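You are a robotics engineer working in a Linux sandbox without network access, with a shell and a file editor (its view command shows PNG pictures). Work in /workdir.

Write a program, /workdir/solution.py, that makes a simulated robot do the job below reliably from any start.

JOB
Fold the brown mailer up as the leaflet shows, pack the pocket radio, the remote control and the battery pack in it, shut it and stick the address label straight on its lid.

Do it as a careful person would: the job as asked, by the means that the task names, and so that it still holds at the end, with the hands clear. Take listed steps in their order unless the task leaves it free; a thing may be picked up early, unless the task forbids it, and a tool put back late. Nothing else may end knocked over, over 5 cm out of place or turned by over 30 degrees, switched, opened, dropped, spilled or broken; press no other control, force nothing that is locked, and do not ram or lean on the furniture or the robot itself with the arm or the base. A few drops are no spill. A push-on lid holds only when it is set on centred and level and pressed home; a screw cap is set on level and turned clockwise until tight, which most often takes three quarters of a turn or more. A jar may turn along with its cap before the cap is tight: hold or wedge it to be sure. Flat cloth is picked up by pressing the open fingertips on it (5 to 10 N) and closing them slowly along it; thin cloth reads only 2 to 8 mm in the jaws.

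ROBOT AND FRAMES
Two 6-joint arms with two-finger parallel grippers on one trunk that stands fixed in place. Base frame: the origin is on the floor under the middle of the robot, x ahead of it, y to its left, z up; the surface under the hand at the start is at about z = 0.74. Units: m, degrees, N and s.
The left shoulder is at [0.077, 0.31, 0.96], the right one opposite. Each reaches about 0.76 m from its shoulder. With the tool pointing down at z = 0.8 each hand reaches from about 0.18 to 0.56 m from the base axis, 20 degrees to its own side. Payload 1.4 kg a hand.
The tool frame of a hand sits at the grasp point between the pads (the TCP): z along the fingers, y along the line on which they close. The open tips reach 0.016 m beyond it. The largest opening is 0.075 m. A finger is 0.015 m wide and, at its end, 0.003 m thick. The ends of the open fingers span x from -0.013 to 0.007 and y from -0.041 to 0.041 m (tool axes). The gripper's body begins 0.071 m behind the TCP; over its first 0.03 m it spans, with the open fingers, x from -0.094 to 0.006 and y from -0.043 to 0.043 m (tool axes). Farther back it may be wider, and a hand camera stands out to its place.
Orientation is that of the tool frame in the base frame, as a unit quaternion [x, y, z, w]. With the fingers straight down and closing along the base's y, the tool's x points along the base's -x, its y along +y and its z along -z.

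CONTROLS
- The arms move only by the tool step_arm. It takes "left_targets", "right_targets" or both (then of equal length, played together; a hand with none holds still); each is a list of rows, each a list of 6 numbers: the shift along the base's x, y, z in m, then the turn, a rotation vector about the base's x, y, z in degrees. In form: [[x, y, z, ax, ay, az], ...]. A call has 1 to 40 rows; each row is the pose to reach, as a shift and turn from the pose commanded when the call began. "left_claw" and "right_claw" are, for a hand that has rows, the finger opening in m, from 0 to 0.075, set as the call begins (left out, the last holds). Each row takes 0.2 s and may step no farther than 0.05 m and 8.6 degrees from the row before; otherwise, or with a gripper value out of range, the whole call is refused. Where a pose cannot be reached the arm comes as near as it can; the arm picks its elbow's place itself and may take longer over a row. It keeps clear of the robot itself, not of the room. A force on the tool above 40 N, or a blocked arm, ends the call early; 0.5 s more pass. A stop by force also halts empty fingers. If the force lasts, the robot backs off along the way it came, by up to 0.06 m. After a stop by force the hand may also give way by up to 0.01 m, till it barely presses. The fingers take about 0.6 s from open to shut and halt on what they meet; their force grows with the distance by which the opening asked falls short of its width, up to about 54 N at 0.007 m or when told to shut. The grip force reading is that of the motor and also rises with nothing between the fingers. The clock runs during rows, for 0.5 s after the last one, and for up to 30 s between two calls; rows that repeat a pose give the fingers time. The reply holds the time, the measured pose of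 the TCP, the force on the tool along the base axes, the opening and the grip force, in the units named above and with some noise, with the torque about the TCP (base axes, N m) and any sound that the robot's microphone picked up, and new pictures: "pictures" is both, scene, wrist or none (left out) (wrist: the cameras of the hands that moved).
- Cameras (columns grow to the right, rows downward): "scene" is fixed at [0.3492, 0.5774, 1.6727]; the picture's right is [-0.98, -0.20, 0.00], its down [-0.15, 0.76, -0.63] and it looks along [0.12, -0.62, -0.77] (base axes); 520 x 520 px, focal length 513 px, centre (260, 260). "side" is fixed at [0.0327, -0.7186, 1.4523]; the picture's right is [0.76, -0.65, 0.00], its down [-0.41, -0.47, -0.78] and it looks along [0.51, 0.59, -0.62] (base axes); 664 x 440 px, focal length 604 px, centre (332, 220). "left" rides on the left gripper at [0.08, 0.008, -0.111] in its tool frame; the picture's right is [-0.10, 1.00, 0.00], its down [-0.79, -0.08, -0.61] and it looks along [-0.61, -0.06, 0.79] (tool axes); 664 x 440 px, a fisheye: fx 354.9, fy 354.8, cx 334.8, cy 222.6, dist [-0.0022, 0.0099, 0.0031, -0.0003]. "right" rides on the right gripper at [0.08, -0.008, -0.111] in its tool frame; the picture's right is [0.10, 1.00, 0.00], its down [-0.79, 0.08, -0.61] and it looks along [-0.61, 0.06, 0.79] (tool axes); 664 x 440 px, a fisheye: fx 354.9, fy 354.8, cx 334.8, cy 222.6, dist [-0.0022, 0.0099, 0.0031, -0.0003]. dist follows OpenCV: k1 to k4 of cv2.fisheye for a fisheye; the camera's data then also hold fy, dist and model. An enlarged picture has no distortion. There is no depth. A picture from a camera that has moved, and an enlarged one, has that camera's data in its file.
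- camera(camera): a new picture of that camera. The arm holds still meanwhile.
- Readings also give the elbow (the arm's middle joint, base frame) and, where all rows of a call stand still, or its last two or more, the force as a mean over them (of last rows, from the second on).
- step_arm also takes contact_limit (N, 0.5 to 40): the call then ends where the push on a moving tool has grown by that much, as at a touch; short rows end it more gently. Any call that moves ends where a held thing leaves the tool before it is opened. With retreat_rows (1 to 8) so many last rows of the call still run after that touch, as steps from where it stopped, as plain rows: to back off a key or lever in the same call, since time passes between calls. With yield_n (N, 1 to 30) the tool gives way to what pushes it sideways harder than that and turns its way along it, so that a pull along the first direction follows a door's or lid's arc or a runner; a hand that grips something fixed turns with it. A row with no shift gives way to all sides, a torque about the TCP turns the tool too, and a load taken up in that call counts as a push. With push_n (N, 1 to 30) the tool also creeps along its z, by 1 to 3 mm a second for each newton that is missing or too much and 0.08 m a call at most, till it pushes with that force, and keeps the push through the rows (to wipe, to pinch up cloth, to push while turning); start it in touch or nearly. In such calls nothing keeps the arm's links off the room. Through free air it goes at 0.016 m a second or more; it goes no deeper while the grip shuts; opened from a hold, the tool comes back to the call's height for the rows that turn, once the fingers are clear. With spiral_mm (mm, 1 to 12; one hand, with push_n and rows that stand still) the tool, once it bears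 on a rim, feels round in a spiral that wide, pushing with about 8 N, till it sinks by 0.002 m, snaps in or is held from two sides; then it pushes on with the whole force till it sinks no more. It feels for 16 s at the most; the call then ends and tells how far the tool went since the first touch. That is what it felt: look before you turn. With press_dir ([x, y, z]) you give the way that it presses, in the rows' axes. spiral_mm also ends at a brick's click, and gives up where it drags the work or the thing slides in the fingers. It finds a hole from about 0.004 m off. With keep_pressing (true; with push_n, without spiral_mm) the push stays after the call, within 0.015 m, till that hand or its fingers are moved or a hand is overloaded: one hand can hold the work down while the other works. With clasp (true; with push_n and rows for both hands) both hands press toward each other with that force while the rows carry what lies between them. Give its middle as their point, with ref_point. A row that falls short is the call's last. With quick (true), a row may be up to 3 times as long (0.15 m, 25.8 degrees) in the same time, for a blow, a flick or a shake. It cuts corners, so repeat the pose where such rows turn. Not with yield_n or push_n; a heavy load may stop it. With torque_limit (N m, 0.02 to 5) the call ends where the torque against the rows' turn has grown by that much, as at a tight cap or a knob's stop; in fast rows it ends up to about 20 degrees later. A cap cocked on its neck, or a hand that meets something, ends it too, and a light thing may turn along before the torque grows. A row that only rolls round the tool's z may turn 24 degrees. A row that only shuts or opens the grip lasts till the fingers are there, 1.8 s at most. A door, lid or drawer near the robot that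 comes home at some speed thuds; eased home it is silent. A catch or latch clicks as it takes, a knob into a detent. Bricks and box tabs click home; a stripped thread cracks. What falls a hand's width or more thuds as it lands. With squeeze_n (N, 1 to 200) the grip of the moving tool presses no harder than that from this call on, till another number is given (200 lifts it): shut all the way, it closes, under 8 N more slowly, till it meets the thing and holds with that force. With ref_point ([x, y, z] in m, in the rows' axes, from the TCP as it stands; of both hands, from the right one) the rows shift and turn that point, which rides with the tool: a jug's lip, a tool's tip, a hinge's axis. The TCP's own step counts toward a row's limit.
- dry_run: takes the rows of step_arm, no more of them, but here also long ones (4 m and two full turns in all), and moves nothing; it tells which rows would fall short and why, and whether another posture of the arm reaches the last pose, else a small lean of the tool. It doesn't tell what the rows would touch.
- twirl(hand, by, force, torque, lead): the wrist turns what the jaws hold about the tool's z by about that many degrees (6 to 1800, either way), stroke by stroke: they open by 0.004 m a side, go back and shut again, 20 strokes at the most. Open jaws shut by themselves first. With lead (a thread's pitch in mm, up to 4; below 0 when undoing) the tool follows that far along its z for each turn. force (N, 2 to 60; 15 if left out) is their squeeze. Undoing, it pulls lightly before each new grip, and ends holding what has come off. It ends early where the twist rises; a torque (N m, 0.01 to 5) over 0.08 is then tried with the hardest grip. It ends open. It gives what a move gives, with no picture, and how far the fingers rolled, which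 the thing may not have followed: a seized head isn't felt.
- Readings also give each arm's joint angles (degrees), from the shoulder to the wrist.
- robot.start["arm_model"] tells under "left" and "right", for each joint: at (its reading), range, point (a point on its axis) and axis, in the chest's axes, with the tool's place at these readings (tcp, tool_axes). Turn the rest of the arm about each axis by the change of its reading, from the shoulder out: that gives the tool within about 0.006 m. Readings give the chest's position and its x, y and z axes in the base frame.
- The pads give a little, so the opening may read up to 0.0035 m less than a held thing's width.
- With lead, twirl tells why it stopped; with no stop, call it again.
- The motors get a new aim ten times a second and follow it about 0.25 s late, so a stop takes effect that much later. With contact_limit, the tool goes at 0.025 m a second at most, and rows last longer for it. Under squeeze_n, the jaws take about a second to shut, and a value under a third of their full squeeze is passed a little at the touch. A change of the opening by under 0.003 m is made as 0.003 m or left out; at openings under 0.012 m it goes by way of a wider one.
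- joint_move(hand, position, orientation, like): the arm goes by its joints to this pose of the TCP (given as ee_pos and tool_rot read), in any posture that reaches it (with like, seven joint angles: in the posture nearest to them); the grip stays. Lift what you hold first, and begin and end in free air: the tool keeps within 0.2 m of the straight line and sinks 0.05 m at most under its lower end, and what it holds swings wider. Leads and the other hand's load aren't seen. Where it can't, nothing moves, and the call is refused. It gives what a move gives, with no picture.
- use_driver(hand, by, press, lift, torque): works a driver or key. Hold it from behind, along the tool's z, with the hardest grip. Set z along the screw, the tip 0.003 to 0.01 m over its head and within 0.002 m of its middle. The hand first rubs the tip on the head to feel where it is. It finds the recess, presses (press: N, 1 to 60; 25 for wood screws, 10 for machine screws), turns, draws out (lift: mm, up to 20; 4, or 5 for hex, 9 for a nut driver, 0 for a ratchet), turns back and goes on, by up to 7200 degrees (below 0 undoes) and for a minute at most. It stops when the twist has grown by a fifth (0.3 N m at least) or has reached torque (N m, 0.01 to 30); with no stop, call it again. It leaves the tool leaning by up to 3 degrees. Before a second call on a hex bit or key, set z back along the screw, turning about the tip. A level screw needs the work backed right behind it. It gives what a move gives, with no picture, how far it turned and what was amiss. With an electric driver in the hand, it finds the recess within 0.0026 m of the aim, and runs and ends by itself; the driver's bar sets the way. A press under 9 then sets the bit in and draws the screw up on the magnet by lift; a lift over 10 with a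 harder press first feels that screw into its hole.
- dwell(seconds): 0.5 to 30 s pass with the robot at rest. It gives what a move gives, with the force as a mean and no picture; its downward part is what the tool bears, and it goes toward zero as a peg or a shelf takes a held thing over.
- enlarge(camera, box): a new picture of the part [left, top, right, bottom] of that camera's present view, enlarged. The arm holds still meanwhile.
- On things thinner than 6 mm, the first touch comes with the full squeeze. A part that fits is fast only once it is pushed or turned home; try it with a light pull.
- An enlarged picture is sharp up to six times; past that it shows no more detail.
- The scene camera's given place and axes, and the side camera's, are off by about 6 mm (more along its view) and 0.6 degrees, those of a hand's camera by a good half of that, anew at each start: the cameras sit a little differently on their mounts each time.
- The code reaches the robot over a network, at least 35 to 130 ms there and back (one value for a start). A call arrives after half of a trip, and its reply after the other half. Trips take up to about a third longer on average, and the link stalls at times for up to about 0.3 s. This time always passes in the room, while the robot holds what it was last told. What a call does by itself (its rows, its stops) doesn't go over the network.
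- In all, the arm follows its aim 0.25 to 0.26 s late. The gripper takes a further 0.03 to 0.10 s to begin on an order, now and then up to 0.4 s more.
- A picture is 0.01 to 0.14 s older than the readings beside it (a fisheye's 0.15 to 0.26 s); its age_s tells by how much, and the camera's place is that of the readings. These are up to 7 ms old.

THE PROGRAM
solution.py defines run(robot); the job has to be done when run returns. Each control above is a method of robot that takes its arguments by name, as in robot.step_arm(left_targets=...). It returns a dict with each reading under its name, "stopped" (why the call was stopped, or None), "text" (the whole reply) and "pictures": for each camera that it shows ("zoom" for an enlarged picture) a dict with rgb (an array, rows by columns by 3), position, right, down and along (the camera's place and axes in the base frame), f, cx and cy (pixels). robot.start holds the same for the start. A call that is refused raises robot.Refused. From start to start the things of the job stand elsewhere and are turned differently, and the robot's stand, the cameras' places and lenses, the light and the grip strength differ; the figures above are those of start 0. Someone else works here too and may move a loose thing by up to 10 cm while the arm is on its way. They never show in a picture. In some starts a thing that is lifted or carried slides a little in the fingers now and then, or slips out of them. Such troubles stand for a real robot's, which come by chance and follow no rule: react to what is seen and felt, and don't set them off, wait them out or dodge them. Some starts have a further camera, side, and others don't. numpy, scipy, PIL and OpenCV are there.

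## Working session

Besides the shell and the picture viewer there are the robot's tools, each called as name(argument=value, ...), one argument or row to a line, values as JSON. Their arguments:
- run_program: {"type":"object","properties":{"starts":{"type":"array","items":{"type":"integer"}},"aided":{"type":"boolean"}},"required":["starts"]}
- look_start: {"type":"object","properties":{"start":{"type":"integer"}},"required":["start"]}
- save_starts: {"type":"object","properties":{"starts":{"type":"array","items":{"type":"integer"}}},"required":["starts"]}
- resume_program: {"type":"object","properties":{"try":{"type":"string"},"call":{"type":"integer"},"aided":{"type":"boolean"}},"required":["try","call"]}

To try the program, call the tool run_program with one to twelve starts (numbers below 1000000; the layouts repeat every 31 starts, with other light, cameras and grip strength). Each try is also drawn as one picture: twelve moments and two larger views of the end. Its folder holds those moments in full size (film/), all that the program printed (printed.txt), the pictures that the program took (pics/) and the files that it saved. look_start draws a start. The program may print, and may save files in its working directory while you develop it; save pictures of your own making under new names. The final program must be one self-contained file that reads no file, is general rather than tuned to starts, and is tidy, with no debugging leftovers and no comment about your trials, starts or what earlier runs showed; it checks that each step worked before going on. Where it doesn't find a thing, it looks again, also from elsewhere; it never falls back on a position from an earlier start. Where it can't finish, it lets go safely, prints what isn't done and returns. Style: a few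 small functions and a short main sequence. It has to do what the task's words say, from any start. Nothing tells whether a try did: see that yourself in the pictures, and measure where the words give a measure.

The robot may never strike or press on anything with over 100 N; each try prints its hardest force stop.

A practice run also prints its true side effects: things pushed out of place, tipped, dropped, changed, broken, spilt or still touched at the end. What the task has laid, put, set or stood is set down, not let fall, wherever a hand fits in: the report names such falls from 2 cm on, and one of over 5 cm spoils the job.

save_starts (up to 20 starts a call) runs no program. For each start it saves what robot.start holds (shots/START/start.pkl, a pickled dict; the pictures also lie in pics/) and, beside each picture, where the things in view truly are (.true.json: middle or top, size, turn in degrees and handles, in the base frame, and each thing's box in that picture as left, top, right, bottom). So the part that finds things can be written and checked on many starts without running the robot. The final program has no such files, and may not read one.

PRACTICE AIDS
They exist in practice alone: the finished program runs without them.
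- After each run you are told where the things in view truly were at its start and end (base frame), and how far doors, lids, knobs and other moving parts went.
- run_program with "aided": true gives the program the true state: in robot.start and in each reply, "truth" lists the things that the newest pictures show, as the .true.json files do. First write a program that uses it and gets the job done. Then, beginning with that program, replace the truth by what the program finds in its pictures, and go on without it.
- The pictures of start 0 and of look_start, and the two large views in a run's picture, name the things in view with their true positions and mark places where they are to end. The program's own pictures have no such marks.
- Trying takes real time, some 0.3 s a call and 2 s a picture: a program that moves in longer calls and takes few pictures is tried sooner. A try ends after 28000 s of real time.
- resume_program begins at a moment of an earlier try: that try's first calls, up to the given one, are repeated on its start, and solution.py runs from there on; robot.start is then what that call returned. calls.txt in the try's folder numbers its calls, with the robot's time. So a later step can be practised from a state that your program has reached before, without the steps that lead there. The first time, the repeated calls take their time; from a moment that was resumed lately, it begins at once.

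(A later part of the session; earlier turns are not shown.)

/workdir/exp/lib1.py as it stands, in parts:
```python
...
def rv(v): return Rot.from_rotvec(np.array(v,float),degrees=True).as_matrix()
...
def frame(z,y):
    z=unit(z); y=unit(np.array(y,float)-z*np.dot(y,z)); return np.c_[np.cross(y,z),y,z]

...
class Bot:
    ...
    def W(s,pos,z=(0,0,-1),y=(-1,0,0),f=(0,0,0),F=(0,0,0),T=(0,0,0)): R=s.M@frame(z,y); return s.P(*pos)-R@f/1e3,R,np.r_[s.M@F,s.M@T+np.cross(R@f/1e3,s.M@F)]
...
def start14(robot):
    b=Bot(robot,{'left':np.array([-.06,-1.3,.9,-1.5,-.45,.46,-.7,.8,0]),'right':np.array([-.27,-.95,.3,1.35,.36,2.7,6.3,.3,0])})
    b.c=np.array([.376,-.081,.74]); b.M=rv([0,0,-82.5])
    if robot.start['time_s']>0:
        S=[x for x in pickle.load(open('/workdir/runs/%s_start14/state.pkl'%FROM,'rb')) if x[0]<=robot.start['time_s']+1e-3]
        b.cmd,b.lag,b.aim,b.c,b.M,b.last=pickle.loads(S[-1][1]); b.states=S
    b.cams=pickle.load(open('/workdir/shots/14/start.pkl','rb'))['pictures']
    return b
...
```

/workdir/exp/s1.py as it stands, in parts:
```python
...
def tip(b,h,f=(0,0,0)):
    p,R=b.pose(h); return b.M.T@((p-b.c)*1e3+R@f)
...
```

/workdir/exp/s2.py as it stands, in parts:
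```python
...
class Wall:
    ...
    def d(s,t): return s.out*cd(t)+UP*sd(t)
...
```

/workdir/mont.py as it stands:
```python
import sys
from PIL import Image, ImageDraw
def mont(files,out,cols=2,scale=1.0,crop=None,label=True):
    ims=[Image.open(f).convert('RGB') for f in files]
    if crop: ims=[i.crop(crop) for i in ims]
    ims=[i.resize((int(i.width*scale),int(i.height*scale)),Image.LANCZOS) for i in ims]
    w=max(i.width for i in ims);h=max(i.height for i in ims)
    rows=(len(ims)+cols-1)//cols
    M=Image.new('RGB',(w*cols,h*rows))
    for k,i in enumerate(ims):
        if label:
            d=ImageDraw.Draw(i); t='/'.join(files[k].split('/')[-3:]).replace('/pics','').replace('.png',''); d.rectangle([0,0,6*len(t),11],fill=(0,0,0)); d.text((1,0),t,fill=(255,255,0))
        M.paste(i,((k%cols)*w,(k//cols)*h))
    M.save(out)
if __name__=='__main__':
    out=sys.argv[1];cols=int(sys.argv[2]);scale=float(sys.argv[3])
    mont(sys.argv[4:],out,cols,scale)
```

resume_program(
  try="runs/039_start14",
  call=98,
  aided=true,
)

```text
start 14: the program ran to its end; ended at 144 s after 25 calls; force stops 0; side effects: ml box right side is still touched; ml box right inner is still touched; ml box right roll is still touched; picture: runs/040_start14/film.png
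truly, at the start (base frame, m): brown mailer middle [0.376, -0.081, 0.741], turned -82.0 degrees; pocket radio middle [0.334, 0.216, 0.748], turned -82.0 degrees; brown mailer inside top [0.38, -0.08, 0.743], turned -82.0 degrees; remote control middle [0.462, 0.275, 0.748], turned -116.0 degrees; battery pack middle [0.545, 0.192, 0.748], turned -96.0 degrees; address label middle [0.449, -0.428, 0.815], turned -71.0 degrees; brown mailer front wall middle [0.289, -0.093, 0.741], turned to 0.0 degrees (shut 90.0, open 0.0); brown mailer right front ear middle [0.306, -0.21, 0.741], turned to -0.0 degrees (shut 90.0, open 0.0); brown mailer right outer wall middle [0.393, -0.212, 0.741], turned to -0.0 degrees (shut 90.0, open 0.0); brown mailer left front ear middle [0.274, 0.025, 0.741], turned to -0.0 degrees (shut 90.0, open 0.0); brown mailer right wall top middle [0.398, -0.249, 0.741], turned to 0.0 degrees (shut 90.0, open 0.0); brown mailer back wall middle [0.463, -0.069, 0.741], turned to -0.0 degrees (shut 90.0, open 0.0); brown mailer left outer wall middle [0.358, 0.05, 0.741], turned to -0.0 degrees (shut 90.0, open 0.0); brown mailer right back ear middle [0.477, -0.187, 0.741], turned to 0.0 degrees (shut 90.0, open 0.0); brown mailer right inner wall middle [0.403, -0.286, 0.741], turned to 0.0 degrees (shut 90.0, open 0.0); brown mailer left wall top middle [0.353, 0.087, 0.741], turned to 0.0 degrees (shut 90.0, open 0.0)
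truly, at the end (base frame, m): brown mailer middle [0.405, -0.068, 0.742], turned -79.0 degrees; pocket radio middle [0.332, 0.221, 0.748], turned -80.0 degrees; brown mailer inside top [0.409, -0.068, 0.743], turned -79.0 degrees; remote control middle [0.462, 0.275, 0.748], turned -116.0 degrees; battery pack middle [0.545, 0.192, 0.748], turned -96.0 degrees; address label middle [0.449, -0.428, 0.815], turned -71.0 degrees; brown mailer right outer wall middle [0.424, -0.165, 0.776], turned to 89.9 degrees (shut 90.0, open 0.0); brown mailer right inner wall middle [0.423, -0.159, 0.778], turned to 110.4 degrees (shut 90.0, open 0.0); brown mailer right front ear middle [0.389, -0.169, 0.777], turned to 89.5 degrees (shut 90.0, open 0.0); brown mailer right wall top middle [0.424, -0.162, 0.811], turned to 69.7 degrees (shut 90.0, open 0.0); brown mailer left front ear middle [0.314, 0.032, 0.772], turned to -28.0 degrees (shut 90.0, open 0.0); brown mailer front wall middle [0.347, -0.08, 0.775], turned to 81.5 degrees (shut 90.0, open 0.0); brown mailer right back ear middle [0.513, -0.168, 0.742], turned to 1.4 degrees (shut 90.0, open 0.0); brown mailer left outer wall middle [0.379, 0.061, 0.742], turned to 0.0 degrees (shut 90.0, open 0.0); brown mailer left wall top middle [0.372, 0.098, 0.742], turned to 0.0 degrees (shut 90.0, open 0.0); brown mailer back wall middle [0.492, -0.051, 0.742], turned to -0.0 degrees (shut 90.0, open 0.0)
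truly, parts that move: brown mailer front wall turns from 90 (shut) to 0 (open) degrees: 0 at the start, 0 to 81.5 on the way, 81.5 at the end; brown mailer right front ear turns from 90 (shut) to 0 (open) degrees: -0 at the start, -0 to 90 on the way, 89.5 at the end; brown mailer right outer wall turns from 90 (shut) to 0 (open) degrees: -0 at the start, -0 to 90.1 on the way, 89.9 at the end; brown mailer left front ear turns from 90 (shut) to 0 (open) degrees: -0 at the start, -28.1 to -0 on the way, -28 at the end; brown mailer right wall top turns from 90 (shut) to 0 (open) degrees: 0 at the start, 0 to 72.7 on the way, 69.7 at the end; brown mailer back wall turns from 90 (shut) to 0 (open) degrees: -0 at the start, -0.5 to -0 on the way, -0 at the end; brown mailer left outer wall turns from 90 (shut) to 0 (open) degrees: -0 at the start, -0.5 to 1.1 on the way, 0 at the end; brown mailer right back ear turns from 90 (shut) to 0 (open) degrees: 0 at the start, 0 to 1.4 on the way, 1.4 at the end
loose 0.0199 [91. 24. 23.] [-2. -1.  0.] rinwa=107 rouwa=90 rfrea=89 rwato=62 lfrea=-28 frwa=81 rbaea=1 []
press 0.0199 [91. 20. 16.] [-1. -0. 13.] rinwa=98 rouwa=89 rfrea=89 rwato=73 lfrea=-28 frwa=81 rbaea=1 []
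0.016 0.0162 [91. 21. 16.] [ 0.  0. 11.] rouwa=90 rinwa=103 rfrea=89 rwato=70 lfrea=-28 frwa=81 rbaea=1 []
0.012 0.0134 [92. 21. 16.] [-3. -0. 14.] rouwa=90 rinwa=106 rfrea=90 rwato=70 lfrea=-28 frwa=81 rbaea=1 []
0 0.0087 [93. 21. 16.] [-1. -1. 13.] rouwa=90 rinwa=110 rfrea=90 rwato=70 lfrea=-28 frwa=82 rbaea=1 []
```

```bash
cd /workdir && ls runs/040_start14/pics/*zoom.png | sed -n '3p;5p;7p;9p;11p;13p' | xargs python3 mont.py v/a.png 3 0.7
```

```text
(no output)
```

View /workdir/v/a.png

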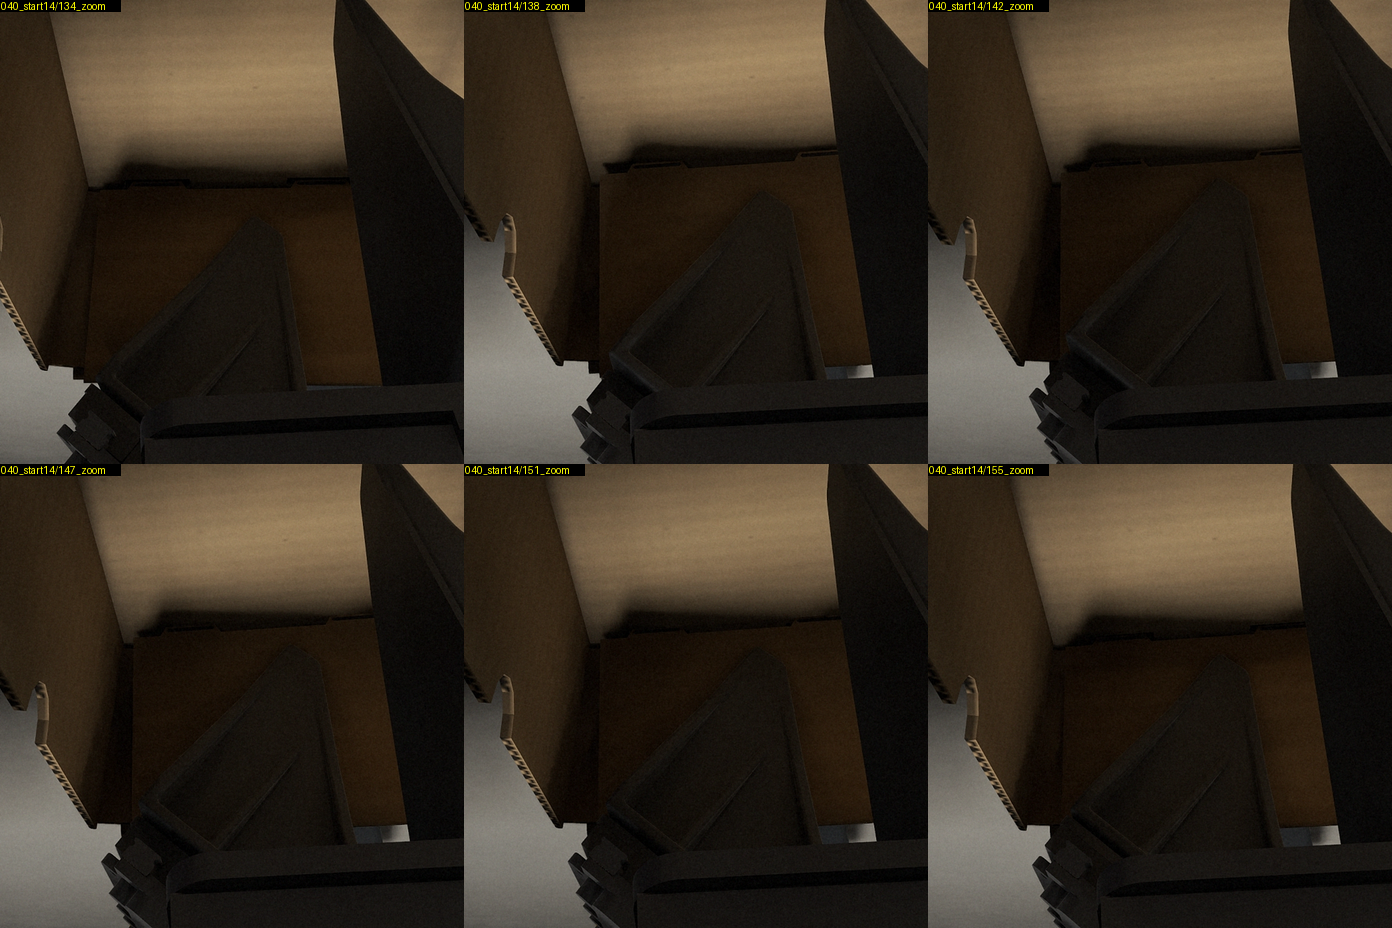

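```bash
cd /workdir && cat > exp/e10.py <<'E'
FROM='039'
def ang(b,cam):
    r=b.r.enlarge(camera=cam,box=[130,50,530,350]); D={t['name'][13:]:t['now'] for t in r.get('truth',[]) if 'now' in t}
    return [D.get(k) for k in ('right outer wall','right wall top','right inner wall','right front ear','front wall')]
def run(robot):
    b=start14(robot); W=b.W; h='right'; o='left'; s=1
    def H(p): R=frame((0,0,-1),(-1,0,0))@rv([0,p,0]); return dict(z=R[:,2],y=R[:,1])
    def go(tag,**k):
        r=b.go(**k); print(tag,r[h+'_opening'],np.round(tip(b,h)),np.round(r[h+'_ft_force']),ang(b,h),[l for l in r['text'].split('\n') if 'click' in l])
    go('loose',right=[W((94,22,26),**H(-40))],right_claw=.016,hold=3)
    w=Wall(b,o,(-45,-54),(0,-1),67.5,-35,-1); b.go(left=[b.aim[o]],left_claw=0,squeeze_n=200,hold=3)
    go('front',left=[W(w.c+30*w.d(94),F=(0,0,-10),**w.H(4))],hold=3)
    go('press',right=[W((94,22,17),F=(0,0,-12),**H(-40))],hold=2)
    for w in (.012,0):
        go(w,right=[W((94,22,17),F=(0,0,-12),**H(-40))],right_claw=w,squeeze_n=8,hold=5)
    go('hard',right=[W((94,22,15),F=(0,0,-22),**H(-40))],hold=3)
    go('hardsq',right=[W((94,22,15),F=(0,0,-22),**H(-40))],right_claw=0,squeeze_n=200,hold=5)
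    go('lean',right=[W((90,22,15),F=(-4,0,-22),**H(-40))],hold=3)
    go('lean',right=[W((98,22,15),F=(4,0,-22),**H(-40))],hold=3)
E
./mk e10 98
```

```text
dry ok 19 calls
```

resume_program(
  try="runs/039_start14",
  call=98,
  aided=true,
)

```text
start 14: the program ran to its end; ended at 150 s after 19 calls; force stops 0; side effects: ml box front is still touched; ml box left front ear is still touched; ml box right side is still touched; ml box right inner is still touched; ml box right roll is still touched; picture: runs/041_start14/film.png
truly, at the start (base frame, m): brown mailer middle [0.376, -0.081, 0.741], turned -82.0 degrees; pocket radio middle [0.334, 0.216, 0.748], turned -82.0 degrees; brown mailer inside top [0.38, -0.08, 0.743], turned -82.0 degrees; remote control middle [0.462, 0.275, 0.748], turned -116.0 degrees; battery pack middle [0.545, 0.192, 0.748], turned -96.0 degrees; address label middle [0.449, -0.428, 0.815], turned -71.0 degrees; brown mailer front wall middle [0.289, -0.093, 0.741], turned to 0.0 degrees (shut 90.0, open 0.0); brown mailer right front ear middle [0.306, -0.21, 0.741], turned to -0.0 degrees (shut 90.0, open 0.0); brown mailer right outer wall middle [0.393, -0.212, 0.741], turned to -0.0 degrees (shut 90.0, open 0.0); brown mailer left front ear middle [0.274, 0.025, 0.741], turned to -0.0 degrees (shut 90.0, open 0.0); brown mailer right wall top middle [0.398, -0.249, 0.741], turned to 0.0 degrees (shut 90.0, open 0.0); brown mailer back wall middle [0.463, -0.069, 0.741], turned to -0.0 degrees (shut 90.0, open 0.0); brown mailer left outer wall middle [0.358, 0.05, 0.741], turned to -0.0 degrees (shut 90.0, open 0.0); brown mailer right back ear middle [0.477, -0.187, 0.741], turned to 0.0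 degrees (shut 90.0, open 0.0); brown mailer right inner wall middle [0.403, -0.286, 0.741], turned to 0.0 degrees (shut 90.0, open 0.0); brown mailer left wall top middle [0.353, 0.087, 0.741], turned to 0.0 degrees (shut 90.0, open 0.0)
truly, at the end (base frame, m): brown mailer middle [0.384, -0.079, 0.741], turned -78.0 degrees; pocket radio middle [0.332, 0.221, 0.748], turned -80.0 degrees; brown mailer inside top [0.388, -0.078, 0.743], turned -78.0 degrees; remote control middle [0.462, 0.275, 0.748], turned -116.0 degrees; battery pack middle [0.545, 0.192, 0.748], turned -96.0 degrees; address label middle [0.449, -0.428, 0.815], turned -71.0 degrees; brown mailer right outer wall middle [0.404, -0.175, 0.776], turned to 90.0 degrees (shut 90.0, open 0.0); brown mailer right inner wall middle [0.403, -0.169, 0.779], turned to 112.0 degrees (shut 90.0, open 0.0); brown mailer right front ear middle [0.375, -0.178, 0.774], turned to 89.5 degrees (shut 90.0, open 0.0); brown mailer right wall top middle [0.404, -0.172, 0.811], turned to 68.1 degrees (shut 90.0, open 0.0); brown mailer left front ear middle [0.305, 0.026, 0.774], turned to -7.8 degrees (shut 90.0, open 0.0); brown mailer front wall middle [0.332, -0.089, 0.775], turned to 91.3 degrees (shut 90.0, open 0.0); brown mailer left outer wall middle [0.358, 0.051, 0.742], turned to 0.1 degrees (shut 90.0, open 0.0); brown mailer right back ear middle [0.493, -0.178, 0.742], turned to 0.9 degrees (shut 90.0, open 0.0); brown mailer left wall top middle [0.35, 0.088, 0.742], turned to -0.0 degrees (shut 90.0, open 0.0); brown mailer back wall middle [0.471, -0.061, 0.742], turned to -0.0 degrees (shut 90.0, open 0.0)
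truly, parts that move: brown mailer front wall turns from 90 (shut) to 0 (open) degrees: 0 at the start, 0 to 91.3 on the way, 91.3 at the end; brown mailer right front ear turns from 90 (shut) to 0 (open) degrees: -0 at the start, -0 to 89.6 on the way, 89.5 at the end; brown mailer right outer wall turns from 90 (shut) to 0 (open) degrees: -0 at the start, -0 to 90.1 on the way, 90 at the end; brown mailer left front ear turns from 90 (shut) to 0 (open) degrees: -0 at the start, -28.1 to -0 on the way, -7.8 at the end; brown mailer right wall top turns from 90 (shut) to 0 (open) degrees: 0 at the start, 0 to 70.6 on the way, 68.1 at the end; brown mailer back wall turns from 90 (shut) to 0 (open) degrees: -0 at the start, -0.3 to 0.6 on the way, -0 at the end; brown mailer left outer wall turns from 90 (shut) to 0 (open) degrees: -0 at the start, -0 to 0.4 on the way, 0.1 at the end; brown mailer right back ear turns from 90 (shut) to 0 (open) degrees: 0 at the start, 0 to 0.9 on the way, 0.9 at the end
loose 0.0157 [94. 18. 24.] [0. 0. 1.] [89.7, 62.4, 110.6, 89.5, 80.9] []
front 0.016 [97. 18. 24.] [-1. -1.  2.] [89.7, 64.3, 109.0, 89.5, 91.3] []
press 0.0157 [97. 14. 14.] [-2.  0. 18.] [89.6, 70.5, 103.8, 89.5, 91.2] []
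0.012 0.0143 [97. 14. 14.] [-2. -2. 20.] [89.7, 70.6, 104.6, 89.5, 91.2] []
0 0.0143 [97. 14. 15.] [-3. -2. 18.] [89.7, 70.5, 104.7, 89.5, 91.2] []
hard 0.0143 [98.  8.  8.] [-2. -1. 30.] [89.7, 70.6, 104.8, 89.5, 91.2] []
hardsq 0.0087 [100.   9.   8.] [-2. -2. 32.] [90.1, 67.9, 112.1, 89.6, 91.3] []
lean 0.0087 [97. 11. 10.] [ -4. -10.  31.] [90.1, 68.2, 111.9, 89.6, 91.3] []
lean 0.0087 [104.   9.   9.] [-3.  7. 29.] [90.0, 68.1, 112.0, 89.5, 91.3] []
```

```bash
cd /workdir; cat mk; ls; ls exp; ls runs | tail -5
```

```text
#!/bin/bash
cd /workdir; cat exp/lib1.py exp/s1.py exp/s2.py exp/$1.py > solution.py; python3 dry.py $2 2>&1 | tail -4 | cut -c1-250
O.pkl
cal.py
cal2.py
dry.py
exp
geo.py
mk
mont.py
pics
rect.py
runs
shots
solution.py
start0
summ.py
t.py
top.py
v
e1.py
e10.py
e2.py
e3.py
e4.py
e5.py
e6.py
e7.py
e8.py
e9.py
lib0.py
lib1.py
model.py
s1.py
s2.py
037_start14
038_start14
039_start14
040_start14
041_start14
```

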